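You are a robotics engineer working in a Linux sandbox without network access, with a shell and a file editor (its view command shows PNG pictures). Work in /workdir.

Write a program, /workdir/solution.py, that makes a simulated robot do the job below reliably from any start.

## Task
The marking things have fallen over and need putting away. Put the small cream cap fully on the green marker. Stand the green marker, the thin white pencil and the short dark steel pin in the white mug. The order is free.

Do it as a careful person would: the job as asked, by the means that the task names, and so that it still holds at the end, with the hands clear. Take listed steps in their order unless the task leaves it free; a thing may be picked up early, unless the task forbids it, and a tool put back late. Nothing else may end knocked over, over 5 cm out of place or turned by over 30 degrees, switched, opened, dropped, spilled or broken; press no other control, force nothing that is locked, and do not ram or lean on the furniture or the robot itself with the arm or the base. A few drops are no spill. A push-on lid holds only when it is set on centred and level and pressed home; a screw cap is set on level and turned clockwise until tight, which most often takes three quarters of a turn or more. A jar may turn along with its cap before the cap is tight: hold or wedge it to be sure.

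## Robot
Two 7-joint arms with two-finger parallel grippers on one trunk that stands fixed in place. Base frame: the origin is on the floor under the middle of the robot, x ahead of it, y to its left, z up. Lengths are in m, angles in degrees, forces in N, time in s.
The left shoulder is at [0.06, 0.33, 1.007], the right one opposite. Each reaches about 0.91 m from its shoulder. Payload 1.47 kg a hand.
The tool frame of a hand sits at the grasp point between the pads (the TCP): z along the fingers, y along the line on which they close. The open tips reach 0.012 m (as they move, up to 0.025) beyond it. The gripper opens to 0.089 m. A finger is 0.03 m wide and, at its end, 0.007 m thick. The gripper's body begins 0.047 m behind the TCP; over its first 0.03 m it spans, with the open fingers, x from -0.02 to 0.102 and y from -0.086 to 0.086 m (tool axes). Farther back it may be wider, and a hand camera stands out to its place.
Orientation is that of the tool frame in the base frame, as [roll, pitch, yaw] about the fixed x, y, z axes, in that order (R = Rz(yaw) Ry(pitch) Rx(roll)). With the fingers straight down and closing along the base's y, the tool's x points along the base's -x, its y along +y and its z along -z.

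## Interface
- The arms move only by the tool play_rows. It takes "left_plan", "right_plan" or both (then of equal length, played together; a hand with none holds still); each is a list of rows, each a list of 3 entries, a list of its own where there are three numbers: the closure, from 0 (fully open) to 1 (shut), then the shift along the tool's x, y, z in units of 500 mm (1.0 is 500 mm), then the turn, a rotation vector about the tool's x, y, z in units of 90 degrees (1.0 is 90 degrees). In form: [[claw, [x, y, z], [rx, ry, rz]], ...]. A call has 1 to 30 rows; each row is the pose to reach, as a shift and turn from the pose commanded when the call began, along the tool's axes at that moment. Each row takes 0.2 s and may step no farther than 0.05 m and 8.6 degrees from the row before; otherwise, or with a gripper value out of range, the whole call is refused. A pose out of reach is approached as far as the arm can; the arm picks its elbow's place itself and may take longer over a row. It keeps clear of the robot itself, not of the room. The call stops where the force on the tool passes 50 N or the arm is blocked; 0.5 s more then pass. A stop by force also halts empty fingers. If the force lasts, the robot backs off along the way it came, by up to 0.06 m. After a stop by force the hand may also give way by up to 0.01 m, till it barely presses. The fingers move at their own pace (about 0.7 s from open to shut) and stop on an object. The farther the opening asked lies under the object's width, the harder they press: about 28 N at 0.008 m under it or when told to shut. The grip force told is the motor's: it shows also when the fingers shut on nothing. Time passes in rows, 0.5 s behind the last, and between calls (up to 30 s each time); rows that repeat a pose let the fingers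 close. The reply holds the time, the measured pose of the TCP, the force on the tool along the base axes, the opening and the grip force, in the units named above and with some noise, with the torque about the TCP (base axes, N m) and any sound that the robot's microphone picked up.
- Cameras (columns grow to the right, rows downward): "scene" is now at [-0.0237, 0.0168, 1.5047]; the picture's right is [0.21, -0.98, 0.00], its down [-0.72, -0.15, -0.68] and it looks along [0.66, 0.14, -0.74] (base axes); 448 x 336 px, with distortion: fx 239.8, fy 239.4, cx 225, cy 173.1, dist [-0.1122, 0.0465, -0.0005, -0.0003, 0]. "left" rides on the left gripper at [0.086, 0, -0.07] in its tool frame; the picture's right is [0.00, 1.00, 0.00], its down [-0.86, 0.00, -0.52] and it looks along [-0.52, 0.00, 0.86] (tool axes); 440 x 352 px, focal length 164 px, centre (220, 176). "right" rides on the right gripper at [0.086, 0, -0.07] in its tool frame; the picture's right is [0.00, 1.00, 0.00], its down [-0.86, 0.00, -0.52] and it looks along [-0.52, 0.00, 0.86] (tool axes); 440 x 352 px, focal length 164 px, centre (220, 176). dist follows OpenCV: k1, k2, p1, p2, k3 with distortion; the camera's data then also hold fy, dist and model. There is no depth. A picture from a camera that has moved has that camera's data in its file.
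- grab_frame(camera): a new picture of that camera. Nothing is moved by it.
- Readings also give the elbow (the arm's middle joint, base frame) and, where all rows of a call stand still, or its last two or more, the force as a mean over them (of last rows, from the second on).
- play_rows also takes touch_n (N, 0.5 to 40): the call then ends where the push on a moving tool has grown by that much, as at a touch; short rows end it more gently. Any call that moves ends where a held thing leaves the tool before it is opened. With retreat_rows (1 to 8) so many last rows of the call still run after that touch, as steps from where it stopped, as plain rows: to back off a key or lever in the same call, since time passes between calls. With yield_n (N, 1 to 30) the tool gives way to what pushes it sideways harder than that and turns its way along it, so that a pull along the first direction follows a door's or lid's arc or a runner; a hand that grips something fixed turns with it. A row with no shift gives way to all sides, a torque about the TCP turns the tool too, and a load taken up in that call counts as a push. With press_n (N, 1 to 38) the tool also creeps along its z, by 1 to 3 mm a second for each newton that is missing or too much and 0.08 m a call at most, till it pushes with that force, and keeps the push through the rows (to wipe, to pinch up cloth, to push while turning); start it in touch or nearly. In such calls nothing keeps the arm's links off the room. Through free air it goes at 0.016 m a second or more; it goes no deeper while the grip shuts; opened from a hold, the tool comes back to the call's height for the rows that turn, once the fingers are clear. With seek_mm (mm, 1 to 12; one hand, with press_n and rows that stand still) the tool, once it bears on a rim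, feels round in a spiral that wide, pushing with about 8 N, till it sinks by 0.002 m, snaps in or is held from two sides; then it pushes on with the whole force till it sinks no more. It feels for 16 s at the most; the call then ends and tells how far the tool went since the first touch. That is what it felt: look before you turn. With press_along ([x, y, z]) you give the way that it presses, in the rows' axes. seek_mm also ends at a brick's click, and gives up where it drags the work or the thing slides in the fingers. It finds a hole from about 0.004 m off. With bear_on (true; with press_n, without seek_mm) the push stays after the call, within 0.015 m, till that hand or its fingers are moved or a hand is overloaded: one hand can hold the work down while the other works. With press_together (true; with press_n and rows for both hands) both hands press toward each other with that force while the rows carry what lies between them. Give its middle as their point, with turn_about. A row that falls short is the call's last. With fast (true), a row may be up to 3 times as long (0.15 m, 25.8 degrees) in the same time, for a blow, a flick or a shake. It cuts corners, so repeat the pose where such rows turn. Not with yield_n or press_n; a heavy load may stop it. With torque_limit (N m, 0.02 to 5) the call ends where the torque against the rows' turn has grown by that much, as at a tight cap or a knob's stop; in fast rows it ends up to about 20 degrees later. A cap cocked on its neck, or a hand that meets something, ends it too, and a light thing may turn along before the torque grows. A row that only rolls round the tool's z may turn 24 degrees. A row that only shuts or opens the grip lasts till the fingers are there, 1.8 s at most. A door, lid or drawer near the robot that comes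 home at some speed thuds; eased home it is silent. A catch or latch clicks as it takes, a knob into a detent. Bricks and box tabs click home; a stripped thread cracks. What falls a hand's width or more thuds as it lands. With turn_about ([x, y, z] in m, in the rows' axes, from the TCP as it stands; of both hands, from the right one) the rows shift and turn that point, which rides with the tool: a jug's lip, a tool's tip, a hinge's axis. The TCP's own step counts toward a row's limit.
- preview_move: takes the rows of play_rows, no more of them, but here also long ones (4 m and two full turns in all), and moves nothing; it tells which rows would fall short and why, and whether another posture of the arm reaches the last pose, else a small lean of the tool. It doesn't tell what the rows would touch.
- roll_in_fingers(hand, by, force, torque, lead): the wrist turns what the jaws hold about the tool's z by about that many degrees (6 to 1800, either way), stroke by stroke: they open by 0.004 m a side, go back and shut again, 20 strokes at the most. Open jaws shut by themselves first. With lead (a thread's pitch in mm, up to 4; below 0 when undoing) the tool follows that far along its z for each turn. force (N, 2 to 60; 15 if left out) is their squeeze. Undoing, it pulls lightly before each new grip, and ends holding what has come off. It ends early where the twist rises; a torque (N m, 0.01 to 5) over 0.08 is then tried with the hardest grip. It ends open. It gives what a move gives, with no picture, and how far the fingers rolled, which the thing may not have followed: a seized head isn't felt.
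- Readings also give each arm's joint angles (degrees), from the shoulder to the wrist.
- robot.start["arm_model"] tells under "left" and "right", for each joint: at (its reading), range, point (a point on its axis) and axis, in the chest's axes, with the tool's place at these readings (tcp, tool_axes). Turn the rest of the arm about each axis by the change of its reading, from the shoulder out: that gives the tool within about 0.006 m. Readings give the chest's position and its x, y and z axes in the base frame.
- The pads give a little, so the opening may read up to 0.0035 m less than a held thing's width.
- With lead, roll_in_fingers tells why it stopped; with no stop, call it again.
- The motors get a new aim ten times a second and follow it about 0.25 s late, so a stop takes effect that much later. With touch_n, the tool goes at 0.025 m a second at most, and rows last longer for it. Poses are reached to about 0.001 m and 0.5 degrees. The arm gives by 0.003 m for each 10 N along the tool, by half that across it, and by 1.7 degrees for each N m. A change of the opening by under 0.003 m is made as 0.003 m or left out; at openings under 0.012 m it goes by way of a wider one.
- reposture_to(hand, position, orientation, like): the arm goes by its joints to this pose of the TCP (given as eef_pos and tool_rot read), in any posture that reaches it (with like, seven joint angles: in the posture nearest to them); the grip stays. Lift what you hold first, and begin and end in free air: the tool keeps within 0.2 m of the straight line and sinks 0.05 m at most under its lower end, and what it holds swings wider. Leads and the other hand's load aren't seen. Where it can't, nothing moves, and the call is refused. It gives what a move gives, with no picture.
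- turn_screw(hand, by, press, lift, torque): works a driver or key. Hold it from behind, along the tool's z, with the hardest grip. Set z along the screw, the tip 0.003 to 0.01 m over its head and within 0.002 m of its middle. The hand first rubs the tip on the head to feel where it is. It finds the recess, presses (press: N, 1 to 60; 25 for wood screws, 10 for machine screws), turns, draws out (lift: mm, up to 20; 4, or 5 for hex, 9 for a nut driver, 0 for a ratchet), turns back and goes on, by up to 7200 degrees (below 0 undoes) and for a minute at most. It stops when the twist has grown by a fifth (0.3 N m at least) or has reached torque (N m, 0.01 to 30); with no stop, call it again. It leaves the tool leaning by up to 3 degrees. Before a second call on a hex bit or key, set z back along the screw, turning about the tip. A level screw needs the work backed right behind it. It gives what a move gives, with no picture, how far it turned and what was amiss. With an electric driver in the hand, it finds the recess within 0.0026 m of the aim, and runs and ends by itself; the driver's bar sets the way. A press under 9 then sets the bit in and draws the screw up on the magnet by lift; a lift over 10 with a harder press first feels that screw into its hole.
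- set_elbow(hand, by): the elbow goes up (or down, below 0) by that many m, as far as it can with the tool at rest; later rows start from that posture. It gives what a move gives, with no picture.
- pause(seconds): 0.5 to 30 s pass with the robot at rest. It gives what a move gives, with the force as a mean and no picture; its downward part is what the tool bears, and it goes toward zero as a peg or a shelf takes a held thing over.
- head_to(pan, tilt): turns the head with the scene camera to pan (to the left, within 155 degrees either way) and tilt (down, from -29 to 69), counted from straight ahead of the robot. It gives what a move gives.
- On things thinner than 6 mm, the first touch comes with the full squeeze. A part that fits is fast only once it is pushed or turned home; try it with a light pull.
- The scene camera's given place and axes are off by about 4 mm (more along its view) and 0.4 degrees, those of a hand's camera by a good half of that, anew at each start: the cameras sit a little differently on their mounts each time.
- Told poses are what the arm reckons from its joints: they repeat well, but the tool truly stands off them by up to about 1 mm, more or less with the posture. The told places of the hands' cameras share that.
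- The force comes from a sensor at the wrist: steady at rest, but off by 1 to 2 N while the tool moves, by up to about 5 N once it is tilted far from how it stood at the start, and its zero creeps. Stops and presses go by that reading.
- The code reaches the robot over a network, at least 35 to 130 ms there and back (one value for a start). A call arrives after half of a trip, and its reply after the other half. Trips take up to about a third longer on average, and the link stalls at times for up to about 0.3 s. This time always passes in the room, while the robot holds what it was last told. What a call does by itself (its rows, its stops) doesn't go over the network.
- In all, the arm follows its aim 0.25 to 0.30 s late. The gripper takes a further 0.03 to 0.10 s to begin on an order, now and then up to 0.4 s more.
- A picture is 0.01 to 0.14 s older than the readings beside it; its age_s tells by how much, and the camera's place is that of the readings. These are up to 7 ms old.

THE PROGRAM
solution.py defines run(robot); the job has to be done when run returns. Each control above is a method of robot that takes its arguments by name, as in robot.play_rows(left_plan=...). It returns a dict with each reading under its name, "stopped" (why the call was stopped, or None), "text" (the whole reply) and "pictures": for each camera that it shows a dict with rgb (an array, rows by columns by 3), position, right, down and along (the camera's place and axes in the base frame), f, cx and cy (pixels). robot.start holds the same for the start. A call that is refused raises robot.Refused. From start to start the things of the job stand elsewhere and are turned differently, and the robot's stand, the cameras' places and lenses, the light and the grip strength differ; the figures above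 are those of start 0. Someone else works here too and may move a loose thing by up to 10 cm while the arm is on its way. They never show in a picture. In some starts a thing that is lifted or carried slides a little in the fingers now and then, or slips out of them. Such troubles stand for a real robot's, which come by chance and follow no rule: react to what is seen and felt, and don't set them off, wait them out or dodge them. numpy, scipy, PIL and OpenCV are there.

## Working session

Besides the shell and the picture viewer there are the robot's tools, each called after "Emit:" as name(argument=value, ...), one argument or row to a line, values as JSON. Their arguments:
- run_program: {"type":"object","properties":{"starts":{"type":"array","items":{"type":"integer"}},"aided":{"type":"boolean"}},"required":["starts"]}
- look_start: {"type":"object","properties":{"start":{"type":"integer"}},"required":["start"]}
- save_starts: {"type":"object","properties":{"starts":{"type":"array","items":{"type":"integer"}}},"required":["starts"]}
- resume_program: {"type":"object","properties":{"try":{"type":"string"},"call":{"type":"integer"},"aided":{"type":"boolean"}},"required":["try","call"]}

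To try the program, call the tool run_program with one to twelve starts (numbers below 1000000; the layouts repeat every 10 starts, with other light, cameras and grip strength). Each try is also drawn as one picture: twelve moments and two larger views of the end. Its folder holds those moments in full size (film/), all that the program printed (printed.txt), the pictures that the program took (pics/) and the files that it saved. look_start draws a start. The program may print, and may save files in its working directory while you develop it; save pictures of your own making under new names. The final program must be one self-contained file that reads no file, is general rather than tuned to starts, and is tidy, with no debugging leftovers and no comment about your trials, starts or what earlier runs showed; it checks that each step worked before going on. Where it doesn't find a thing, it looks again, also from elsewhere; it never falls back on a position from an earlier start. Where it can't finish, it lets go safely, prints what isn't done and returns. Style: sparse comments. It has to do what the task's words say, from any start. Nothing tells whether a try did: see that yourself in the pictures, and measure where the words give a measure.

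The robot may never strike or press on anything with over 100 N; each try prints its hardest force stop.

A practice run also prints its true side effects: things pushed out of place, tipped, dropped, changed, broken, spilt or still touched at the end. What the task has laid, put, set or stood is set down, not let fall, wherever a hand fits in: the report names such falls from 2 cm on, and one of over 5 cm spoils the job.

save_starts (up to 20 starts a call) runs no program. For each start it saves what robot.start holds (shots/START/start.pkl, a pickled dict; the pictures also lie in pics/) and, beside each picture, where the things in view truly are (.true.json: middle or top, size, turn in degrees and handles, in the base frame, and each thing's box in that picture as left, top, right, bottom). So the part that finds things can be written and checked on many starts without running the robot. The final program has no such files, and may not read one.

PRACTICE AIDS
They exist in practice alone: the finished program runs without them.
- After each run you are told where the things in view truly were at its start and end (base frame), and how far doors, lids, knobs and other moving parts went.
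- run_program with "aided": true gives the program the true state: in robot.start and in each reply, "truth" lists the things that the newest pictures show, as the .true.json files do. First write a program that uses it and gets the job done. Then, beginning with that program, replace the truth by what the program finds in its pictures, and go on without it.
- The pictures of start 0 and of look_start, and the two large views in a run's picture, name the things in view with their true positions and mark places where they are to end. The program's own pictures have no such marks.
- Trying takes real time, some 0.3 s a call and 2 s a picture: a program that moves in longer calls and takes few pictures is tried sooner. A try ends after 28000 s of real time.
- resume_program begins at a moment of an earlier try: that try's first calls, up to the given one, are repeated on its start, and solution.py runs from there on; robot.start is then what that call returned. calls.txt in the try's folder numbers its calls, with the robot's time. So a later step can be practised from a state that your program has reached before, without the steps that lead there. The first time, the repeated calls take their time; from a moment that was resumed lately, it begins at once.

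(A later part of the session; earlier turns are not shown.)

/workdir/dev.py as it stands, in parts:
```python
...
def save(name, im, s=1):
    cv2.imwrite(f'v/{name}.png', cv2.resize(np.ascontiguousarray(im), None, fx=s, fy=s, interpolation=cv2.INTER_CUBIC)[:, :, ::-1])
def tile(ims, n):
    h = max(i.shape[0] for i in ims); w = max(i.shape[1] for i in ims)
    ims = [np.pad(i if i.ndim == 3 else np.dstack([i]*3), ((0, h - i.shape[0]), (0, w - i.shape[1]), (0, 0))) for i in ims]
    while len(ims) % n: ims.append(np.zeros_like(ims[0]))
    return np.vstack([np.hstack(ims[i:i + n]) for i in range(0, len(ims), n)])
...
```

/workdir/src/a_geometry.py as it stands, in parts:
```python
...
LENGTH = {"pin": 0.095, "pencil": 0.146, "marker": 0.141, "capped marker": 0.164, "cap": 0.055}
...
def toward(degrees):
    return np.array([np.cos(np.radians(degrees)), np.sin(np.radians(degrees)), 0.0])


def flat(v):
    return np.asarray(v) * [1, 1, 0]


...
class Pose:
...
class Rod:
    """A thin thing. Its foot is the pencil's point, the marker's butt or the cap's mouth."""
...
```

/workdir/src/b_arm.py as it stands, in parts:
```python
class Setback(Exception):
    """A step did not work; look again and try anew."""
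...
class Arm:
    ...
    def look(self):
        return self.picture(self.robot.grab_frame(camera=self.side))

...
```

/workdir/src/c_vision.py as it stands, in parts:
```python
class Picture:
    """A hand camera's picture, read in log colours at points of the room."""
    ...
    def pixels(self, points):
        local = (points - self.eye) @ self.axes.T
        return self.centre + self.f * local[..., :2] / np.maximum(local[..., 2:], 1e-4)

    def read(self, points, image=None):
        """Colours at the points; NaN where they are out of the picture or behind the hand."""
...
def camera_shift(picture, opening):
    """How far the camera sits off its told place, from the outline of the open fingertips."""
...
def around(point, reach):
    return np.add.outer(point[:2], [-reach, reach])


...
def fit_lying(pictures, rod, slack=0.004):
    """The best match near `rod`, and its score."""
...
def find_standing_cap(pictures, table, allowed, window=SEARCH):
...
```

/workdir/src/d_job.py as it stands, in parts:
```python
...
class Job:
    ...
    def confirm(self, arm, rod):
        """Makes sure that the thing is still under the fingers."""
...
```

```bash
cd /workdir && cat src/d_job.py
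```

```text
def cheapest(options):
    return min(options, key=lambda option: option[0])


def short_of(value, wanted):
    """0 where the value is as large as wanted, 1 where it is down to nothing."""
    return max(0.0, 1 - value / wanted)


class Job:
    def __init__(self, robot):
        self.robot = robot
        self.state = dict(robot.start)
        self.left, self.right = self.arms = [Arm(robot, self.state, side) for side in ("left", "right")]
        self.table = table_height([arm.picture(robot.start) for arm in self.arms],
                                  0.55, min(arm.pose.p[2] for arm in self.arms) - 0.1)
        self.table_felt = False
        self.margin = self.mug = self.home = None
        self.lying = {}
        self.stood = {}  # measured from the mug's base
        self.mistaken = []
        self.capped = False

    def other(self, arm):
        return self.right if arm is self.left else self.left

    # ---- free space and travel

    def clearance(self, points, skip=None):
        """Distance to what is known to be there, the table aside."""
        found = [np.ones(points.shape[:-1])]
        found += [rod.distance(points) for rod in self.lying.values() if rod.kind != skip]
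        if self.mug is not None:
            found.append(ring_distance(points, self.mug, MUG_INNER, MUG_OUTER, MUG_HEIGHT))
            found += [rod.distance(points - self.mug) for rod in self.stood.values()]
        return np.min(found, axis=0)

    def leeway(self, points):
        """Distance to the space round the mug that its handle or what leans in it may take up."""
        if self.mug is None:
            return np.ones(points.shape[:-1])
        height = max([0.07] + [LENGTH[kind] + MUG_FLOOR for kind in self.stood])
        return ring_distance(points, self.mug, -1, MUG_HANDLE, height)

    def room(self, arm, poses):
        outline = arm.outline()
        points = np.array([pose.to_base(outline) for pose in poses])
        return np.array([self.clearance(points).min(1), self.leeway(points).min(1) + 0.005,
                         points[..., 2].min(1) - self.table, self.other(arm).distance(points).min(1)])

    def lifted_clear(self, arm, pose):
        raised = [pose.moved(h * Z) for h in np.arange(0, 0.13, 0.02)]
        return raised[np.argmax(np.minimum(self.room(arm, raised)[:3].min(0), 0.015))]

    def route(self, arm, goal):
        """The lowest way to the goal that keeps clear of everything."""
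        start = arm.pose
        wanted = np.minimum(self.room(arm, [start, goal]).min(1) - 0.002, 0.02)[:, None]
        ways = [[start, goal]]
        for lift, back in product(np.arange(0, 0.2, 0.03), (0, 0.06)):
            height = max(start.p[2], goal.p[2]) + lift
            vias = [Pose(flat(end.p) + height * Z - back * unit(flat(end.p - arm.shoulder)), end.R)
                    for end in (start, goal)]
            ways.append([start] + vias + [goal])
        best = None
        for way in ways:
            legs = [(a, b) for a, b in zip(way, way[1:]) if np.linalg.norm(a.p - b.p) > 0.001 or a.R is not b.R]
            dense = [pose for a, b in legs for pose in arm.line(a, b, 0.012)] or [goal]
            lack = (wanted - self.room(arm, dense)).max()
            lack = max(lack, min(0, arm.spare_reach(goal), arm.spare_reach(start)) - min(map(arm.spare_reach, dense)))
            if best is None or lack < best[0]:
                best = lack, [pose for a, b in legs for pose in arm.line(a, b)] or [goal]
            if lack <= 1e-6:
                break
        return best[1]

    def check_loads(self):
        for arm in self.arms:
            if arm.load is not None and not arm.holds(arm.load.kind):
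                kind, arm.load = arm.load.kind, None
                raise Setback(f"the {kind} slipped out of the {arm.side} hand")

    def go(self, arm, goal, within=0.006):
        stopped = None
        for attempt in range(4):
            pose = arm.pose
            if np.linalg.norm(pose.p - goal.p) < within and np.abs(pose.R - goal.R).max() < 8 * within:
                return
            if attempt == 3 or "force" in (stopped or ""):
                break
            if attempt == 2:
                self.unwind(arm)
            stopped = arm.play(self.route(arm, goal))
            self.check_loads()
        raise Setback(f"the {arm.side} hand did not get there ({stopped or 'out of reach'})")

    def rest_pose(self, arm):
        return Pose(np.array([0.42, arm.sign * 0.36, max(1.1, self.table + 0.23)]), aim(-arm.sign * 20, 25))

    def make_way(self, arm):
        self.go(arm, self.rest_pose(arm), 0.03)

    def unwind(self, arm):
        """Brings the joints back to an easy posture, in free air."""
        rest = self.rest_pose(arm)
        place = rest.p + 0.05 * Z if arm.load is None else flat(self.home) + rest.p[2] * Z + 0.05 * Z
        arm.play(self.route(arm, Pose(place, arm.pose.R)))
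        try:
            arm.take(self.robot.reposture_to(
                hand=arm.side, position=place.tolist(), like=[0, -25, 0, 115, 0, 65, 0],
                orientation=Rotation.from_matrix(rest.R).as_euler("xyz", degrees=True).tolist()))
        except self.robot.Refused:
            pass
        self.check_loads()

    # ---- looking

    def view(self, arm, pose):
        self.go(arm, self.lifted_clear(arm, pose), 0.03)
        return arm.look()

    def overview(self, places):
        pictures = []
        for arm in sorted(self.arms, key=lambda a: -a.pose.p[2]):
            self.make_way(arm)
            arm.grip(OPEN)
        for arm in self.arms:
            for x, y, tilt in places:
                place = np.array([x, arm.sign * y, self.table + 0.19])
                pictures.append(self.view(arm, Pose(place, aim(-arm.sign * 10, tilt))))
            self.make_way(arm)
        return pictures

    def find(self, pictures, kind, window=SEARCH):
        """How well the likeliest place on the table matches the thing, and the thing at that place."""
        def allowed(points):
            free, points = self.margin(points) > -0.02, flat(points)
            if self.mug is not None:
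                free &= np.linalg.norm(points - flat(self.mug), axis=-1) > MUG_OUTER
            for rod in self.mistaken:
                free &= (rod.kind != kind) | (np.linalg.norm(points - flat(rod.middle), axis=-1) > 0.04)
            for rod in self.lying.values():
                free &= (rod.kind == kind) | (rod.distance(points + rod.foot[2] * Z) > 0.003)
            return free

        fits = [find_standing_cap(pictures, self.table, allowed, window)] if kind == "cap" else []
        if not fits or fits[0][0] < 0.7:
            fits.append(find_lying(pictures, kind, self.table, allowed, window))
        return max(fits, key=lambda fit: fit[0])

    def level(self, pictures):
        """Refines the table's height by where the views of a lying thing cross."""
        for kind, picture in product(("marker", "pencil", "pin"), pictures):
            score, rod = self.find([picture], kind)
            if score > 0.55:
                sight, rises = rod.middle - picture.eye, np.arange(-0.016, 0.016, 0.001)
                feet = rod.foot + rises[:, None] * sight / sight[2]
                self.table += rises[np.argmax(lying_score(pictures, kind, feet, np.tile(rod.up, (len(feet), 1))))]
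                return

    def sought(self):
        kinds = ["capped marker", "pencil", "pin"] if self.capped else ["marker", "pencil", "pin", "cap"]
        return [kind for kind in kinds if kind not in self.stood and kind not in self.lying]

    def survey(self):
        """Looks the table over for the mug and for all that is not in it, from more places if need be."""
        for count, places in enumerate(VIEWS):
            pictures = self.overview(places)
            if self.margin is None:
                self.margin = wood_margins(pictures, self.table)
                self.level(pictures)
            if count == 0:
                self.lying, first, mug = {}, pictures, None
            if mug is None:
                score, found = find_mug(pictures, self.table, lambda points: self.margin(points) > -0.06)
                if score > MUG_MATCH:
                    self.mug = mug = found
            for kind in self.sought():
                score, rod = self.find(pictures, kind)
                if score > 0.42:
                    self.lying[kind] = rod
            if mug is not None and set(self.sought()) & set(IN_MUG):
                self.stood.update(self.look_in_mug(self.sought()))
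            if mug is not None and not self.sought():
                break
            self.mistaken = []
        if self.home is None and self.lying:
            self.margin = wood_margins(first, self.table, self.lying.values())
            self.home = flat(np.mean([rod.middle for rod in self.lying.values()], axis=0))

    def locate_mug(self, pictures):
        score, mug = find_mug(pictures, self.table, lambda points: self.margin(points) > -0.06, around(self.mug, 0.025))
        if score < MUG_MATCH:
            raise Setback("the mug is not where it was")
        return mug

    def look_in_mug(self, kinds):
        """Those of the things that are seen standing in the mug."""
        arm = min(self.arms, key=lambda a: np.linalg.norm(a.shoulder - self.mug))
        self.make_way(self.other(arm))
        self.make_way(arm)
        arm.grip(OPEN)
        yaw = heading(self.mug - arm.shoulder)
        R = aim(yaw, 45)
        pictures = [self.view(arm, Pose(self.mug + 0.32 * Z - 0.11 * toward(yaw + side) - R @ CAMERA, R))
                    for side in (-60, 0, 60)]
        self.make_way(arm)
        self.mug = self.locate_mug(pictures)
        fits = {kind: find_in_mug(pictures, self.mug, kind) for kind in kinds if kind in IN_MUG}
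        return {kind: rod for kind, (score, rod) in fits.items() if score > STOOD_MATCH}

    def inspect(self, arm, rod, yaw):
        """Finds the thing anew from close by."""
        R = aim(yaw)
        offsets = [0.08 * R[:, 1], -0.08 * R[:, 1]] if rod.upright else [-0.05 * R[:, 0]]
        pictures = [self.view(arm, Pose(flat(rod.middle) + (self.table + 0.11) * Z + d, R)) for d in offsets]
        score, found = self.find(pictures, rod.kind, around(rod.middle, 0.13))
        if score < 0.55:
            self.mistaken.append(rod)
            raise Setback(f"the {rod.kind} is not where it seemed to be")
        self.lying[rod.kind] = found
        if np.linalg.norm(found.middle - rod.middle) > 0.03 or found.upright != rod.upright:
            raise Setback(f"the {rod.kind} has moved")
        if found.kind == "cap" and not found.upright:
            self.lying["cap"] = self.mouth_first(arm, found)
        return self.lying[rod.kind]

    def mouth_first(self, arm, cap):
        """Looks at both ends of the lying cap to tell which is the mouth."""
        ends = cap, cap.flipped()
        views = [[Pose(cap.middle + 0.18 * Z - 0.14 * end.up - R @ CAMERA, R) for end in ends]
                 for R in (aim(heading(cap.up) + a, 15) for a in (90, -90))]
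        views = min(views, key=lambda pair: abs(arm.twist(pair[0])))
        return ends[np.argmax([mouth_darkness(self.view(arm, pose), end) for pose, end in zip(views, ends)])]

    def confirm(self, arm, rod):
        """Makes sure that the thing is still under the fingers."""
        picture = arm.look()
        if rod.upright:
            score, found = find_standing_cap([picture], self.table, lambda p: p[..., 2] > 0, around(rod.foot, 0.012))
        else:
            score, found = fit_lying([picture], rod, 0.02)
        if score < 0.45 or np.linalg.norm(found.middle - rod.middle) > 0.009:
            raise Setback(f"the {rod.kind} has moved")
        return found

    # ---- picking up and putting down

    def hand_cost(self, arm, pose, kind):
        points, other = pose.to_base(hand_points(JAWS)), self.other(arm)
        return (max(arm.strain(pose), arm.strain(pose.moved(0.03 * Z))) + 0.3 * np.linalg.norm(pose.p - arm.shoulder)
                + 1.25 * short_of(self.clearance(points, kind).min(), 0.01)
                + 0.4 * min(short_of(self.leeway(points).min(), 0.01), 2)
                + (other.load is not None and short_of(other.distance(points).min(), 0.04)))

    def grasp_from_above(self, rod, s, way):
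        return Pose(flat(rod.at(s)) + (self.table + TIP + 0.001) * Z, aim(heading(way)))

    def grasps(self, rod):
        """The grasps that suit the thing's next step, with the camera over the end that is to go up."""
        arms = {"cap": [self.right], "marker": [self.left]}.get(rod.kind, self.arms)
        if rod.upright:
            for yaw, tilt in product(range(0, 360, 15), (0, 20)):
                R = aim(yaw, tilt)
                pose = Pose(flat(rod.foot) + (self.table + 0.035) * Z - 0.018 * R[:, 2], R)
                yield self.hand_cost(self.right, pose, "cap") + tilt / 50 + abs(yaw - 90) / 900, self.right, pose
            return
        for_mug = rod.kind in IN_MUG
        for one, s, arm in product([rod, rod.flipped()][:1 + for_mug], HOLDS[rod.kind], arms):
            pose = self.grasp_from_above(one, s, one.up)
            cost = self.hand_cost(arm, pose, rod.kind) + 3 * abs(s - HOLDS[rod.kind][0])
            if for_mug:
                cost += 0.4 * (one is not rod and rod.kind != "pin")
                cost += 3 * max(0, np.linalg.norm(flat(self.mug - arm.shoulder)) - 0.7)
            yield cost, arm, pose

    def any_grasps(self, rod):
        free = [arm for arm in self.arms if arm.load is None]
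        for share, sense, arm in product(np.linspace(0.05, 0.95, 7), (1, -1), free):
            pose = self.grasp_from_above(rod, share * LENGTH[rod.kind], sense * rod.up)
            yield self.hand_cost(arm, pose, rod.kind) + 0.4 * abs(share - 0.5), arm, pose

    def choose_grasp(self, rod):
        """The best grasp, and whether it only serves to lay the thing out better."""
        direct = cheapest(self.grasps(rod))
        if direct[0] < 1 or rod.upright:
            return *direct[1:], False
        shift = cheapest(self.any_grasps(rod))
        return (*shift[1:], True) if shift[0] + 0.3 < direct[0] else (*direct[1:], False)

    def pick(self, kind):
        for _ in range(3):
            arm, pose, _ = self.choose_grasp(self.lying[kind])
            self.clear_for(arm)
            rod = self.inspect(arm, self.lying[kind], heading(pose.R[:, 0]))
            arm, pose, interim = self.choose_grasp(rod)
            self.clear_for(arm)
            self.grasp(arm, kind, pose)
            if not interim:
                return arm
            self.put_down(arm)
        raise Setback(f"found no good grasp of the {kind}")

    def clear_for(self, arm):
        if self.other(arm).load is None:
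            self.make_way(self.other(arm))

    def lower(self, arm, goal, doubt, deeper):
        """Goes down till it touches, slowly from `doubt` above the goal; tells how far above that it was."""
        touched = arm.play(arm.line(arm.pose, goal.moved(doubt * Z), 0.005), touch_n=4)
< truncated 21 characters >ched or arm.slide(-(doubt + deeper) * Z, 0.001, touch_n=2.5)
        return arm.pose.p[2] - goal.p[2] if touched else None

    def feel_table(self, height):
        rise = (height - self.table) * Z
        self.table, self.table_felt = height, True
        self.mug = None if self.mug is None else self.mug + rise
        for rod in self.lying.values():
            rod.foot = rod.foot + rise

    def grasp(self, arm, kind, pose):
        rod = self.lying[kind]
        arm.grip(JAWS)
        hover = pose.moved((0.04 if rod.upright else 0.03) * Z)
        self.go(arm, hover)
        arm.settle(hover)
        self.confirm(arm, rod)
        if rod.upright:
            if arm.play(arm.line(arm.pose, pose, 0.005), touch_n=3):
                raise Setback("the fingers met something on their way to the cap")
        else:
            doubt = 0.003 if self.table_felt else 0.007
            above = self.lower(arm, pose, doubt, doubt + 0.003)
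            if above is not None and above > doubt:
                raise Setback(f"the fingers met something on their way to the {kind}")
            if above is not None:
                self.feel_table(arm.pose.p[2] - TIP)
            arm.slide((self.table + TIP + 0.0009 - arm.pose.p[2]) * Z)
            rod = self.confirm(arm, rod)
        arm.grip(0)
        if not arm.holds(kind):
            arm.grip(JAWS)
            raise Setback(f"the {kind} was not where the fingers closed")
        arm.load = rod.in_tool(arm.pose)
        arm.load.foot[1] = 0
        arm.load.up = unit(arm.load.up * [1, 0, 1])
        del self.lying[kind]
        arm.slide(0.03 * Z, 0.008)
        self.check_loads()

    def free_spots(self, count):
        spots = grid(self.table, 0.025).reshape(-1, 3)
        costs = (np.linalg.norm(flat(spots) - self.home, axis=1) + np.maximum(0.09 - self.margin(spots), 0) * 5
                 + np.maximum(0.05 - np.minimum(self.clearance(spots), self.leeway(spots)), 0) * 5)
        return spots[np.argsort(costs)[:count]]

    def put_down(self, arm):
        """Sets the held thing on a free place from which it is easy to take again."""
        load = arm.load

        def placing(spot, yaw):
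            R, standing = aim(yaw), load.up[2] < -0.6
            up = Z if standing else unit(flat(R @ load.up))
            R = swing(R @ load.up, up) @ R
            rod = Rod(load.kind, spot if standing else spot + RADIUS[load.kind] * Z - LENGTH[load.kind] / 2 * up, up)
            pose, points = Pose(rod.foot - R @ load.foot, R), rod.points()
            return (self.hand_cost(arm, pose, None) + 2 * np.linalg.norm(flat(spot) - self.home)
                    + 2 * short_of(self.clearance(points).min(), 0.04) + short_of(self.leeway(points).min(), 0.03)
                    + 2 * short_of(self.margin(points).min(), 0.06)), rod, pose

        spots = self.free_spots(30)
        options = [cheapest(placing(spot, yaw) for spot in spots) for yaw in range(0, 360, 30)]
        _, rod, pose = cheapest((cost + cheapest(self.grasps(rod))[0], rod, pose) for cost, rod, pose in options)
        self.go(arm, pose.moved(0.025 * Z))
        self.lower(arm, pose, 0.005, 0.006)
        self.check_loads()
        arm.grip(arm.read("opening") + 0.008)
        self.lying[rod.kind] = rod
        arm.slide(0.04 * Z, 0.008)

    # ---- capping

    def over(self, marker, left_pose, gap):
        """The right hand's pose with the cap in line over the marker's tip, the two hands closing crosswise."""
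        arm, load = self.right, self.right.load
        side = unit(np.cross(marker.up, left_pose.R[:, 1]))
        own = np.column_stack([load.up, Y, np.cross(load.up, Y)])
        turns = [np.column_stack([marker.up, y, np.cross(marker.up, y)]) @ own.T for y in (side, -side)]
        poses = [Pose(marker.top + gap * marker.up - R @ load.foot, R) for R in turns]
        return min(poses, key=lambda pose: arm.strain(pose) + abs(arm.twist(pose)) / 300)

    def stations(self):
        """Poses for the left hand in which it holds the marker out, low over the table."""
        left, right = self.arms
        for spot, yaw, tilt in product(self.free_spots(12), (-60, -30, -90), (65, 45)):
            R = aim(yaw, tilt)
            pose = Pose(spot + 0.025 * Z - R @ left.load.foot, R)
            met = self.over(left.load.in_base(pose), pose, -SEAT)
            points = np.vstack([pose.to_base(left.outline()), met.to_base(right.outline())])
            yield (left.strain(pose) + right.strain(met) + abs(yaw + 60) / 200 + abs(tilt - 65) / 100
                   + np.linalg.norm(flat(spot) - self.home) + short_of(self.leeway(points).min(), 0.03)
                   + short_of(min(self.clearance(points).min(), points[:, 2].min() - self.table), 0.015)), pose

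    def line_up(self, before):
        """Each hand's camera sees how far the other hand's thing is off to the side."""
        left, right = self.arms
        for _ in range(5):
            self.go(right, self.over(left.held, left.pose, GAP))
            right.settle(self.over(left.held, left.pose, GAP))
            cap, marker = right.held, left.held
            cap_score, cap_seen = fit_newcomer(left.look(), before, cap, right.pose, 0.022, 0.008)
            marker_score, marker_seen = fit_held_marker(right.look(), marker, left.pose)
            if cap_score > 0.35:
                right.load = cap_seen.in_tool(right.pose)
            if marker_score > 0.35:
                marker_seen.foot = marker_seen.at((marker.top - marker_seen.top) @ marker_seen.up)
                left.load = marker_seen.in_tool(left.pose)
            miss = right.held.foot - left.held.top
            if np.linalg.norm(np.cross(miss, marker.up)) < 0.0012 and angle(right.held.up, left.held.up) < 3:
                return

    def press_cap(self, offset):
        """Pushes the cap over the tip; tells whether it went home, and backs off if it did not."""
        left, right = self.arms
        marker = left.held
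        goal = self.over(marker, left.pose, 0.006)
        right.settle(goal.moved(goal.R[:, 1] * offset[0] + left.pose.R[:, 1] * offset[1]))
        start, zero = right.pose, right.read("wrist_force")

        def depth():
            return (left.held.top - right.held.foot) @ marker.up

        def push():
            return np.subtract(right.read("wrist_force"), zero) @ marker.up

        right.slide(-(0.006 + SEAT - 0.003) * marker.up, 0.003, touch_n=4)
        home = "snap" in right.heard
        if depth() > SEAT - 0.012 or push() < 2:
            for _ in range(14):
                if push() > (10 if home else 24) or depth() > SEAT + 0.012 or (push() > 5 and depth() < SEAT - 0.012):
                    break
                right.slide(-(0.0015 if home else 0.003) * marker.up)
                home = home or "snap" in right.heard
        home = home or (push() > 20 and abs(depth() - SEAT) < 0.003)
        if not home:
            right.play(right.line(right.pose, start, 0.008))
        for _ in range(12):
            if not home or push() < 2:
                break
            right.slide(np.clip(push() * 0.0004, 0.001, 0.004) * marker.up)
        self.check_loads()
        return home

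    def cap_marker(self):
        left, right = self.arms
        self.pick("marker")
        aside = max(0, self.lying["cap"].middle[1] + 0.3 - left.pose.p[1])
        self.go(left, self.lifted_clear(left, left.pose.moved(aside * Y)), 0.02)
        self.pick("cap")
        _, station = cheapest(self.stations())
        waiting = self.over(left.load.in_base(station), station, GAP).moved(-0.12 * Y)
        self.go(right, self.lifted_clear(right, waiting), 0.02)
        self.go(left, station)
        before = left.look()
        for offset in 0.0015 * np.array([(0, 0), (0, 0), (1, 0), (-1, 0), (0, 1), (0, -1)]):
            self.line_up(before)
            if self.press_cap(offset):
                break
        else:
            self.go(right, self.lifted_clear(right, waiting), 0.02)
            raise Setback("the cap does not go on")
        self.capped = True
        left.load.kind = "capped marker"
        right.grip(0.03)
        right.slide(-0.06 * right.pose.R[:, 2])
        self.make_way(right)
        self.put_down(left)

    # ---- standing things in the mug

    def holding(self, arm, rod, R):
        """The pose near the orientation R in which the arm holds its load as `rod` stands in the mug."""
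        R = swing(R @ arm.load.up, rod.up) @ R
        return Pose(self.mug + rod.foot - R @ arm.load.foot, R)

    def stances(self, arm, avoid):
        """Ways to set the held thing down in the mug so that it leans steeply against the rim."""
        kind, other = arm.load.kind, self.other(arm)
        gap = 0.005 if kind == "pin" else 0.002
        out = MUG_INNER - RADIUS[kind] - gap - (MUG_HEIGHT - MUG_FLOOR) * np.tan(np.radians(LEAN[kind]))
        outline, ahead = hand_points(2 * RADIUS[kind] + 0.008), heading(self.mug - arm.shoulder)
        for side in range(0, 360, 15):
            rod = Rod(kind, out * toward(side) + MUG_FLOOR * Z, turn(Z, side) @ turn(Y, LEAN[kind]) @ Z)
            apart = min([1] + [o.distance(rod.points()).min() for o in self.stood.values()])
            cost = 2 * short_of(apart, 0.025) + sum(angle(toward(side), flat(a.up)) < 40 for a in avoid)
            for swerve in range(-60, 61, 15):
                pose = self.holding(arm, rod, aim(ahead + swerve, 90))
                points = pose.to_base(outline)
                yield (cost + max(arm.strain(pose), arm.strain(pose.moved(RISE))) + abs(swerve) / 300
                       + short_of(self.clearance(points).min(), 0.008) + short_of(other.distance(points).min(), 0.03)
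                       + short_of(points[:, 2].min() - self.table, 0.03) + 0.5 * pose.R[2, 2]), rod, pose

    def lookouts(self, arm, work):
        """Poses from which this hand's camera sees the mug, and side on what the other hand holds over it."""
        other = self.other(arm)
        for yaw, distance in product(-arm.sign * np.arange(20, 121, 10), (0.23, 0.27, 0.32)):
            R = aim(yaw, 60)
            pose = Pose(self.mug + MUG_HEIGHT * Z + distance * (0.74 * Z - 0.67 * toward(yaw)) - R @ CAMERA, R)
            points = pose.to_base(hand_points(OPEN))
            gap = min(other.distance(points, at).min() for at in (work, work.moved(RISE), other.pose))
            yield (arm.strain(pose) + 2 * short_of(gap, 0.04) + short_of(self.leeway(points).min(), 0.01)
                   + 3 * distance - abs(toward(yaw) @ work.R[:, 1])), pose

    def stand(self, arm):
        kind, other, avoid = arm.load.kind, self.other(arm), []
        if arm.load.up[0] < 0:
            arm.load = arm.load.flipped()
        _, rod, pose = cheapest(self.stances(arm, avoid))
        self.go(arm, self.lifted_clear(arm, pose.moved(RISE - 0.085 * X)), 0.02)
        other.grip(OPEN)
        self.go(other, cheapest(self.lookouts(other, pose))[1], 0.03)
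        before = other.look()
        self.mug = self.locate_mug([before])
        for _ in range(6):
            pose = self.holding(arm, rod, pose.R)
            self.go(arm, pose.moved(RISE))
            picture, held = other.look(), arm.held
            if np.linalg.norm(self.locate_mug([picture]) - self.mug) > 0.006:
                raise Setback("the mug has moved")
            score, seen = fit_newcomer(picture, before, held, arm.pose, 0.07, 0.002)
            if score < 0.35:
                raise Setback(f"the {kind} is not seen in the hand")
            arm.load = seen.in_tool(arm.pose)
            if np.linalg.norm(seen.foot - held.foot) < 0.008:
                pose = self.holding(arm, rod, pose.R)
                arm.settle(pose.moved(RISE))
                above = self.lower(arm, pose, 0.008, 0.012)
                if not arm.holds(kind) or (above is not None and above < 0.012):
                    break
                avoid.append(rod)
                arm.play(arm.line(arm.pose, pose.moved(RISE), 0.015))
            _, rod, pose = cheapest(self.stances(arm, avoid))
        else:
            raise Setback(f"found no way down into the mug for the {kind}")
        arm.grip(2 * RADIUS[kind] + 0.009)
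        back = -arm.pose.R[:, 2]
        arm.slide(0.035 * unit(back + 0.4 * Z), 0.007)
        arm.slide(0.08 * unit(back + 0.6 * Z))
        picture = other.look()
        self.mug = self.locate_mug([picture])
        score, rod = find_in_mug([picture], self.mug, kind, rod)
        if score < STOOD_MATCH:
            raise Setback(f"the {kind} is not seen in the mug")
        self.stood[kind] = rod

    # ---- the whole job

    def free_hands(self):
        for arm in reversed(self.arms):
            if arm.pose.p[2] < self.table + 0.08:
                arm.slide(0.05 * Z)
        for arm in reversed(self.arms):
            if arm.load is not None:
                self.clear_for(arm)
                self.put_down(arm)

    def undone(self):
        return ["cap"] * (not self.capped) + [kind for kind in IN_MUG if kind not in self.stood]

    def do(self, step):
        needed = ["marker", "cap"] if step == "cap" else [step]
        for kind in needed:
            if kind not in self.lying:
                raise NotFound(f"the {kind} is not to be seen")
        if step == "cap":
            self.cap_marker()
        elif self.mug is None:
            raise NotFound("the mug is not to be seen")
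        else:
            self.stand(self.pick(step))

    def run(self):
        failures, known, checked = Counter(), False, False
        while True:
            steps = [step for step in self.undone() if self.capped or step != "capped marker"]
            steps += ["check"] * (bool(self.stood) and not checked)
            step = next((step for step in steps if failures[step] < PATIENCE), None)
            if step is None:
                break
            try:
                if not known:
                    self.free_hands()
                    self.survey()
                    known = True
                elif step == "check":
                    failures[step] += 3
                    seen = self.look_in_mug(self.stood)
                    checked = known = len(seen) == len(self.stood)
                    self.stood = seen
                else:
                    checked = False
                    self.do(step)
            except (Setback, self.robot.Refused) as why:
                print(f"{why}; looking again")
                failures[step] += 4 if isinstance(why, NotFound) else 1
                known = False
        self.finish()

    def finish(self):
        for _ in range(3):
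            try:
                self.free_hands()
                for arm in self.arms:
                    self.make_way(arm)
                break
            except (Setback, self.robot.Refused) as why:
                print(why)
        for step in self.undone():
            print("Not done:", "the cap is not on the marker" if step == "cap" else f"the {step} is not in the mug")
```

View /workdir/runs/010_start20/film.png

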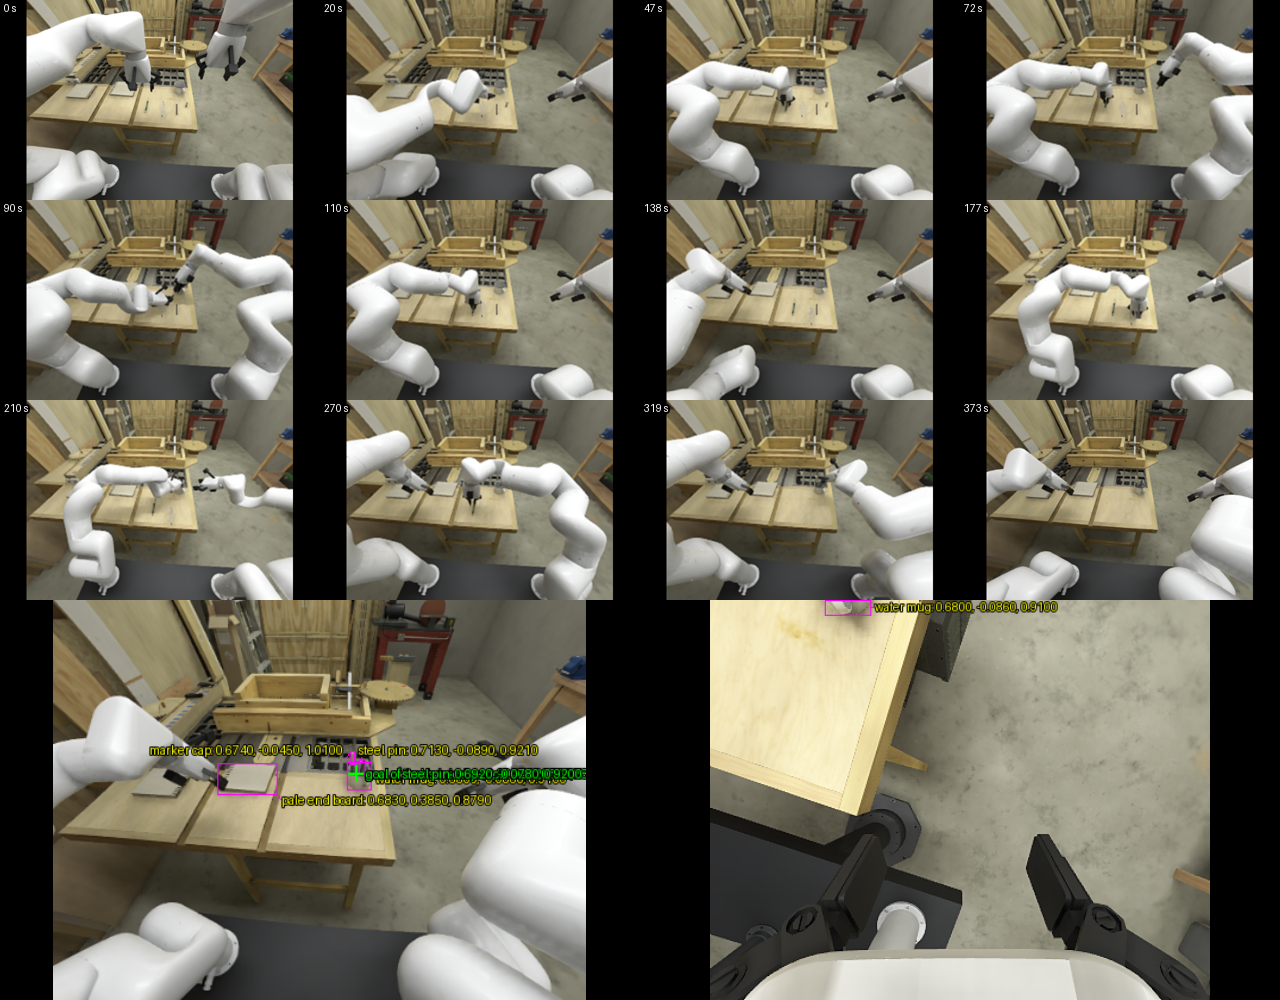

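```bash
cd /workdir && cat src/e_dev.py vdev.py build.sh src/z_main.py && cat runs/010_start20/printed.txt && ls runs/010_start20/film
```

```text
import pickle, sys, traceback, time
NAMES = {"pin": "steel pin", "pencil": "mechanical pencil", "marker": "timber marker", "cap": "marker cap", "capped marker": "timber marker"}
FAULT = globals().get('FAULT', None)
class Spy:
    def __init__(s, robot):
        s._r = robot; s.start = robot.start; s.Refused = robot.Refused; s.T = {t['name']: t for t in robot.start.get('truth', [])}; s.job = None; s.rel = {}; s.k = 0; s.log = open('log.txt', 'w')
    def say(s, *a):
        print(f'[{s.k}]', *a, file=s.log, flush=True)
    def __getattr__(s, name):
        def call(**kw):
            rep = getattr(s._r, name)(**kw); s.k += 1
            new = {t['name']: t for t in rep.get('truth', [])}
            if rep.get('heard') or (rep['stopped'] and 'as much as was asked' not in rep['stopped']): s.say('heard', rep.get('heard'), 'stop', (rep['stopped'] or '')[:110])
            held = {}
            for arm in s.job.arms:
                if arm.load is not None and arm.side + '_eef_pos' in rep:
                    held[NAMES[arm.load.kind]] = Pose(np.array(rep[arm.side + '_eef_pos']), Rotation.from_euler('xyz', rep[arm.side + '_tool_rot'], degrees=True).as_matrix()), arm
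            mine = {NAMES[a.load.kind] for a in s.job.arms if a.load} | ({'marker cap'} if s.job.capped else set())
            for n, t in new.items():
                if n in held:
                    pose, arm = held[n]
                    r = pose.R.T @ (np.array(t['centre']) - pose.p); key = (n, arm.side)
                    if key not in s.rel or np.linalg.norm(r - s.rel[key]) > 0.003:
                        m = arm.load.middle if arm.load.kind != 'capped marker' else None
                        s.say('in hand', n, arm.side, np.round(r * 1000, 1), 'model', None if m is None else np.round(m * 1000, 1), 'tilt', t['tilt'], 'exp', round(angle(pose.R @ arm.load.up, Z)), 'op', rep[arm.side + '_opening']); s.rel[key] = r
                elif n in s.T and np.linalg.norm(np.subtract(t['centre'], s.T[n]['centre'])) > 0.0025 and n not in mine:
                    s.say('MOVED', n, s.T[n]['centre'], '->', t['centre'], 'yaw', s.T[n]['yaw'], t['yaw'], 'tilt', s.T[n]['tilt'], t['tilt'], sys._getframe(3).f_code.co_name, sys._getframe(4).f_code.co_name)
            s.T.update(new)
            return rep
        return call

def instrument(spy):
    G = globals(); count = [0]
    def verr(kind, rod):
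        t = spy.T.get(NAMES[kind])
        if t is None or rod is None or rod.foot is None: return ''
        mid = rod.at(LENGTH['marker'] / 2) if kind == 'capped marker' else rod.middle
        return f"err {np.round((mid - t['centre']) * 1000, 1)} tilt {t['tilt']} hd {heading(rod.up):.0f}/{(t['yaw'] + 270) % 360 - 180:.0f}"
    def wrap(name, fmt):
        f = G[name]
        def g(*a, **k):
            r = f(*a, **k)
            if sys._getframe(1).f_code.co_name not in ('find_lying',): spy.say(name, sys._getframe(1).f_code.co_name, fmt(a, r))
            return r
        G[name] = g
    wrap('find_lying', lambda a, r: f'{a[1]} n={len(a[0])} {r[0]:.2f} {verr(a[1], r[1])}')
    wrap('fit_lying', lambda a, r: f'{a[1].kind} {r[0]:.2f} {verr(a[1].kind, r[1])}')
    wrap('find_standing_cap', lambda a, r: f'n={len(a[0])} {r[0]:.2f} {verr("cap", r[1])}')
    def mugerr(m):
        t = spy.T.get('water mug')
        return '' if t is None or m is None else np.round((m - (np.array(t['centre']) - 0.016 * toward(t['yaw'])))[:2] * 1000, 1)
    wrap('find_mug', lambda a, r: f'n={len(a[0])} {r[0]:.2f} {mugerr(r[1])} table {a[1]:.4f}')
    wrap('find_in_mug', lambda a, r: f'{a[2]} n={len(a[0])} {r[0]:.2f} lean {angle(r[1].up, Z):.0f} true {spy.T.get(NAMES[a[2]], {}).get("tilt")}')
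    wrap('mouth_darkness', lambda a, r: f'{r:.2f} hd {heading(a[1].up):.0f}')
    wrap('fit_newcomer', lambda a, r: f'{a[2].kind} {r[0]:.2f} dfoot {np.round(a[3].R.T @ (r[1].foot - a[2].foot) * 1000, 1)} dang {angle(r[1].up, a[2].up):.1f}')
    wrap('fit_held_marker', lambda a, r: f'{r[0]:.2f} dtop {np.round(a[2].R.T @ (r[1].top - a[1].top) * 1000, 1)} dang {angle(r[1].up, a[1].up):.1f}')
    look = Arm.look
    def look2(arm):
        P = look(arm); count[0] += 1
        names = [sys._getframe(k).f_code.co_name for k in range(1, 4)]
        tag = [n for n in names if n not in ('view', '<listcomp>')][0]
        job = spy.job
        pickle.dump(dict(rgb=np.round(np.exp(P.whole) - 10).astype(np.uint8), f=P.f, centre=P.centre, side=arm.side, truth=dict(spy.T), shift=np.median(arm.shifts, axis=0), k=spy.k, table=job.table, mug=job.mug,
                         rods={k: (r.foot, r.up) for k, r in job.lying.items()}, stood=list(job.stood), loads={a.side: (a.load.kind, a.load.foot, a.load.up) for a in job.arms if a.load},
                         state={k: v for k, v in job.state.items() if k not in ('pictures', 'truth', 'text', 'arm_model')}), open(f'p{count[0]:03d}_{tag}.pkl', 'wb'))
        return P
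    Arm.look = look2
    def trace(name, fmt=lambda a, r: ''):
        f = getattr(Job, name)
        def g(*a, **k):
            try: r = f(*a, **k)
            except Setback as e:
                if not getattr(e, 'told', 0): spy.say('SETBACK', name, e); e.told = 1
                raise
            spy.say('done', name, fmt(a, r)); return r
        setattr(Job, name, g)
    trace('choose_grasp', lambda a, r: f'{a[1].kind} {r[0].side} interim {r[2]} cost {cheapest(a[0].grasps(a[1]))[0]:.2f} yaw {heading(r[1].R[:, 0]):.0f}')
    trace('lower', lambda a, r: r if r is None else round(r * 1000, 1))
    trace('press_cap', lambda a, r: r)
    for n in ('survey', 'grasp', 'put_down', 'cap_marker', 'stand', 'unwind'): trace(n)

def run(robot):
    spy = Spy(robot); instrument(spy); t0 = time.process_time()
    job = Job(spy); spy.job = job
    try:
        if FAULT: FAULT(job, spy)
        job.run()
    except Exception:
        traceback.print_exc()
    spy.say('END', {k: (v['tilt'], v['foot_top_z']) for k, v in spy.T.items()}, 'cpu', round(time.process_time() - t0), 'time', job.state['time_s'])
import pickle, glob
exec(open('/workdir/src/a_geometry.py').read()); exec(open('/workdir/src/c_vision.py').read())
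from dev import save, tile
def pose_of(st, side): return Pose(np.array(st[side+'_eef_pos']), Rotation.from_euler('xyz', st[side+'_tool_rot'], degrees=True).as_matrix())
def load(f, shift=None):
    d = pickle.load(open(f,'rb')); side=d['side']
    if shift is None: shift = d['shift'] if 'shift' in d else cal(f.rsplit('/',1)[0])[side]
    d['P'] = Picture(d['pic'], pose_of(d['state'], side), d['state'][side+'_opening'], shift); d['opening']=d['state'][side+'_opening']
    return d
_c={}
def cal(run):
    if run not in _c:
        _c[run]={}
        for f in sorted(glob.glob(run+'/p*_survey.pkl'))[:2]:
            d=load(f,np.zeros(3)); _c[run][d['side']]=camera_shift(d['P'],d['opening'])
    return _c[run]
NAMES = {"pin": "steel pin", "pencil": "mechanical pencil", "marker": "timber marker", "cap": "marker cap", "capped marker": "timber marker"}
def true_rod(T, kind):
    t = T[NAMES[kind]]
    up = toward(t['yaw'] + 90) if t['tilt'] > 45 else Z
    L = LENGTH['marker' if kind == 'capped marker' else kind]
    return Rod(kind, np.array(t['centre']) - up * L / 2, up)
def true_mug(T):
    t=T['water mug']; return flat(t['centre']) - 0.016 * toward(t['yaw']) + 0.87 * Z
def rgb(log): return np.nan_to_num(np.exp(log)-10).clip(0,255).astype(np.uint8)
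#!/bin/bash
cd /workdir
if [ "$1" = final ]; then cat src/a_geometry.py src/b_arm.py src/c_vision.py src/d_job.py src/z_main.py > solution.py
else cat src/a_geometry.py src/b_arm.py src/c_vision.py src/d_job.py $1 src/e_dev.py > solution.py; fi
python -c "import ast;ast.parse(open('solution.py').read())" && wc -l solution.py


def run(robot):
    Job(robot).run()
the pin has moved; looking again
00_0s.png
01_20s.png
02_47s.png
03_72s.png
04_90s.png
05_110s.png
06_138s.png
07_177s.png
08_210s.png
09_270s.png
10_319s.png
11_373s.png
```

```bash
cd /workdir && cat > vdev.py <<'EOF'
import pickle, glob
exec(open('/workdir/src/a_geometry.py').read()); exec(open('/workdir/src/c_vision.py').read())
from dev import save, tile
def pose_of(st, side): return Pose(np.array(st[side+'_eef_pos']), Rotation.from_euler('xyz', st[side+'_tool_rot'], degrees=True).as_matrix())
def load(f, shift=None):
    d = pickle.load(open(f,'rb')); side=d['side']
    if shift is None: shift = d['shift'] if 'shift' in d else cal(f.rsplit('/',1)[0])[side]
    if 'pic' not in d: d['pic'] = dict(rgb=d['rgb'], f=d['f'], cx=d['centre'][0]+0.5, cy=d['centre'][1]+0.5)
    d['P'] = Picture(d['pic'], pose_of(d['state'], side), d['state'][side+'_opening'], shift); d['opening']=d['state'][side+'_opening']
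    d['rgb'] = np.asarray(d['pic']['rgb'])
    return d
_c={}
def cal(run):
    if run not in _c:
        _c[run]={}
        for f in sorted(glob.glob(run+'/p*_survey.pkl'))[:2]:
            d=load(f,np.zeros(3)); _c[run][d['side']]=camera_shift(d['P'],d['opening'])
    return _c[run]
NAMES = {"pin": "steel pin", "pencil": "mechanical pencil", "marker": "timber marker", "cap": "marker cap", "capped marker": "timber marker"}
def true_rod(T, kind):
    t = T[NAMES[kind]]
    up = toward(t['yaw'] + 90) if t['tilt'] > 45 else Z
    L = LENGTH['marker' if kind == 'capped marker' else kind]
    return Rod(kind, np.array(t['centre']) - up * L / 2, up)
def true_mug(T):
    t=T['water mug']; return flat(t['centre']) - 0.016 * toward(t['yaw']) + 0.87 * Z
def rgb(log): return np.nan_to_num(np.exp(log)-10).clip(0,255).astype(np.uint8)
def one(run, n): return load(glob.glob(f'/workdir/runs/{run}/p{n:03d}_*.pkl')[0])
def crop(d, point, r=60, k=3):
    u,v = d['P'].pixels(np.asarray(point,float)).round().astype(int)
    im = np.pad(d['rgb'], ((400,400),(400,400),(0,0)))[v+400-r:v+400+r, u+400-r:u+400+r]
    return cv2.resize(im, None, fx=k, fy=k, interpolation=cv2.INTER_CUBIC)
EOF
cat dev.py | head -40
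cat > t3.py <<'EOF'
from vdev import *
run='010_start20'
ims=[cv2.resize(one(run,n)['rgb'],None,fx=1.5,fy=1.5,interpolation=cv2.INTER_CUBIC) for n in (17,18,24,25)]
save('a', tile(ims,2))
ims=[]
for n in (29,34,35,40,41,42,43,44):
    d=one(run,n); ims.append(crop(d, true_mug(d['truth'])+0.08*Z, 55,3))
save('b', tile(ims,4))
EOF
python t3.py
```

```text
import pickle, cv2, numpy as np
def L(run, n): return pickle.load(open(f'runs/{run}/{n}.pkl','rb'))
def proj(p, X):
    d = np.asarray(X) - p['position']
    z = d @ p['along']
    return np.stack([p['cx'] + p['f'] * (d @ p['right']) / z, p['cy'] + p['f'] * (d @ p['down']) / z], -1)
def ray(p, u, v):
    return p['along'] + p['right'] * (u - p['cx']) / p['f'] + p['down'] * (v - p['cy']) / p['f']
def plane(p, o, ex, ey, w, h, res):
    a, b = np.meshgrid(np.arange(w) * res, np.arange(h) * res)
    X = np.asarray(o) + a[..., None] * np.asarray(ex) + b[..., None] * np.asarray(ey)
    uv = proj(p, X).astype(np.float32)
    return cv2.remap(p['rgb'], uv[..., 0], uv[..., 1], cv2.INTER_CUBIC)
def save(name, im, s=1):
    cv2.imwrite(f'v/{name}.png', cv2.resize(np.ascontiguousarray(im), None, fx=s, fy=s, interpolation=cv2.INTER_CUBIC)[:, :, ::-1])
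def tile(ims, n):
    h = max(i.shape[0] for i in ims); w = max(i.shape[1] for i in ims)
    ims = [np.pad(i if i.ndim == 3 else np.dstack([i]*3), ((0, h - i.shape[0]), (0, w - i.shape[1]), (0, 0))) for i in ims]
    while len(ims) % n: ims.append(np.zeros_like(ims[0]))
    return np.vstack([np.hstack(ims[i:i + n]) for i in range(0, len(ims), n)])
from scipy.spatial.transform import Rotation as Rot
AM = pickle.load(open('/workdir/shots/0/start.pkl','rb'))['arm_model']
def fk(side, q):
    m = AM[side]; R = np.eye(3); t = np.zeros(3); pts = []; axes = []
    for i in range(7):
        a = np.array(m['axis'][i]); p = np.array(m['point'][i])
        pts.append(R @ p + t); axes.append(R @ a)
        Ri = Rot.from_rotvec(a / np.linalg.norm(a) * np.radians(q[i] - m['at'][i])).as_matrix()
        t = t + R @ (p - Ri @ p); R = R @ Ri
    pts.append(R @ np.array(m['tcp']) + t)
    return np.array(pts) + [0, 0, 1.007], np.array(axes)
```

View /workdir/v/a.png

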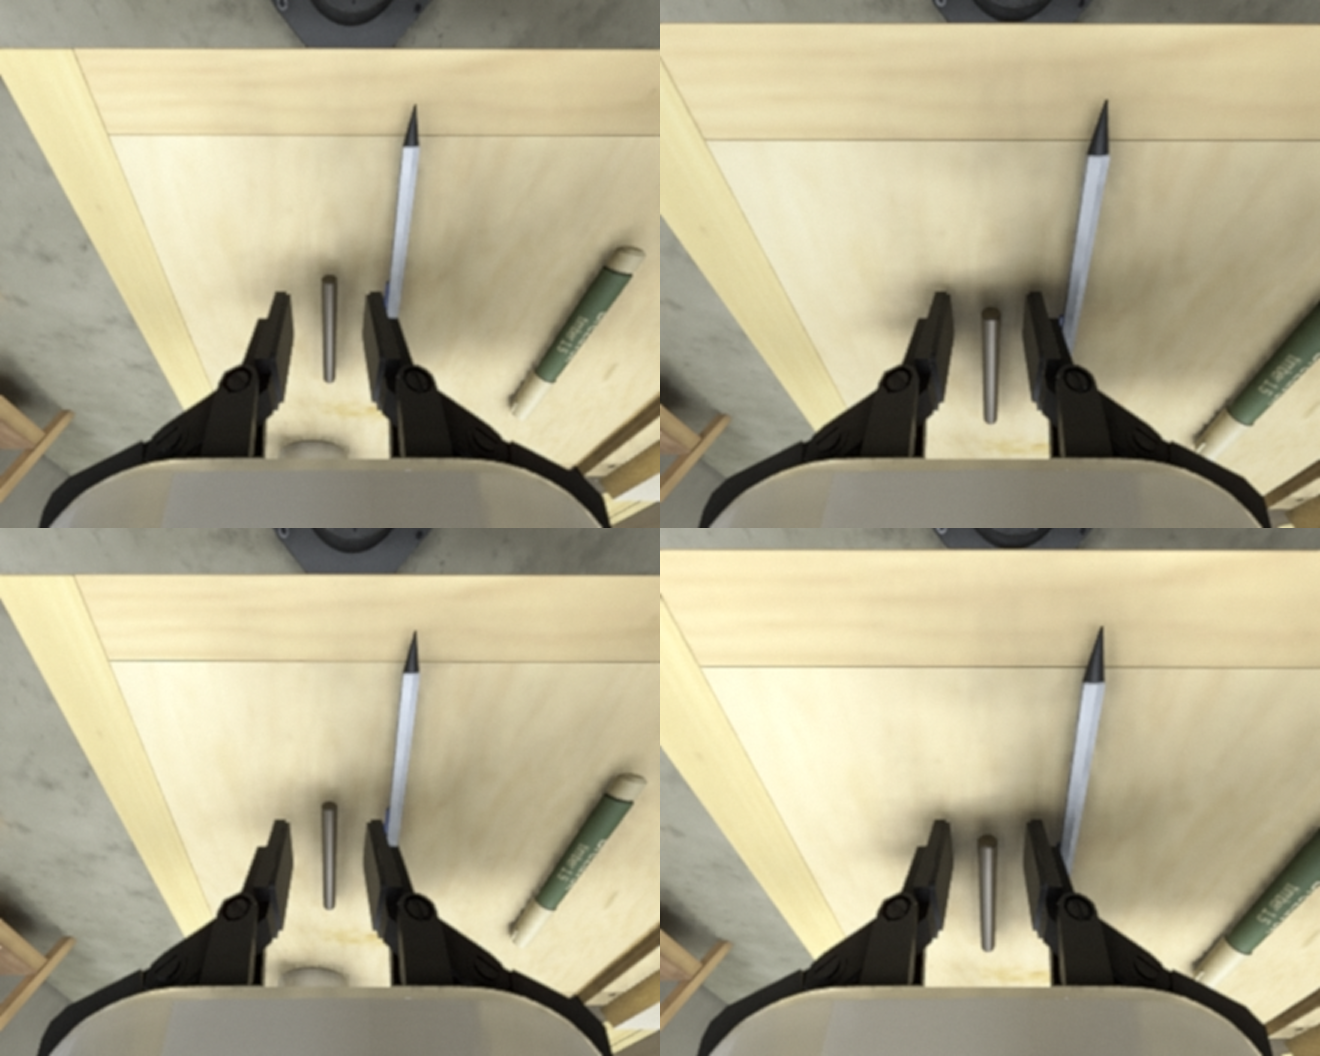

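View /workdir/v/b.png

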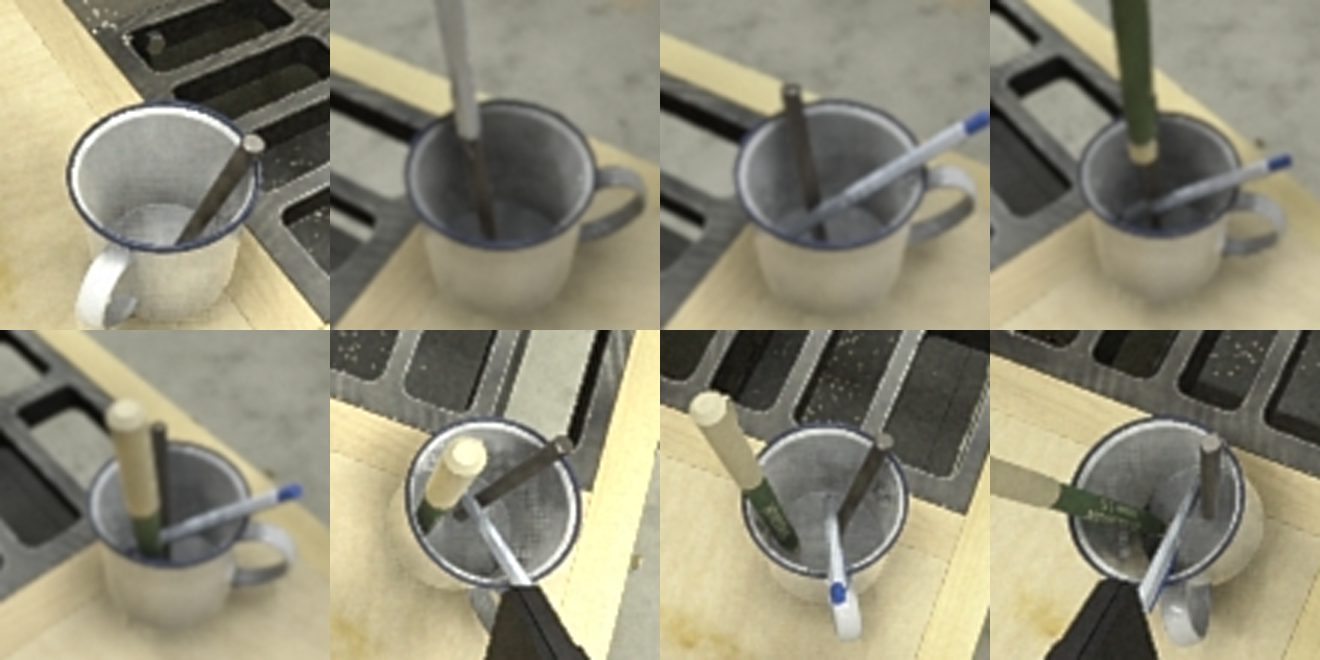

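```bash
cd /workdir && python - <<'EOF'
import re
p='src/d_job.py'; s=open(p).read()
old=s[s.index('    def confirm(self'):s.index('    # ---- picking up')]
new='''    def confirm(self, arm, rod):
        """Makes sure that the thing is still under the fingers."""
        picture = arm.look()
        if rod.upright:
            score, _ = find_standing_cap([picture], self.table, lambda p: p[..., 2] > 0, around(rod.foot, 0.006))
        else:
            score, _ = fit_lying([picture], rod)
        if score < 0.35:
            raise Setback(f"the {rod.kind} has moved")

'''
s=s.replace(old,new).replace("            rod = self.confirm(arm, rod)\n","            self.confirm(arm, rod)\n")
open(p,'w').write(s)
EOF
./build.sh
```

```text
1334 solution.py
```

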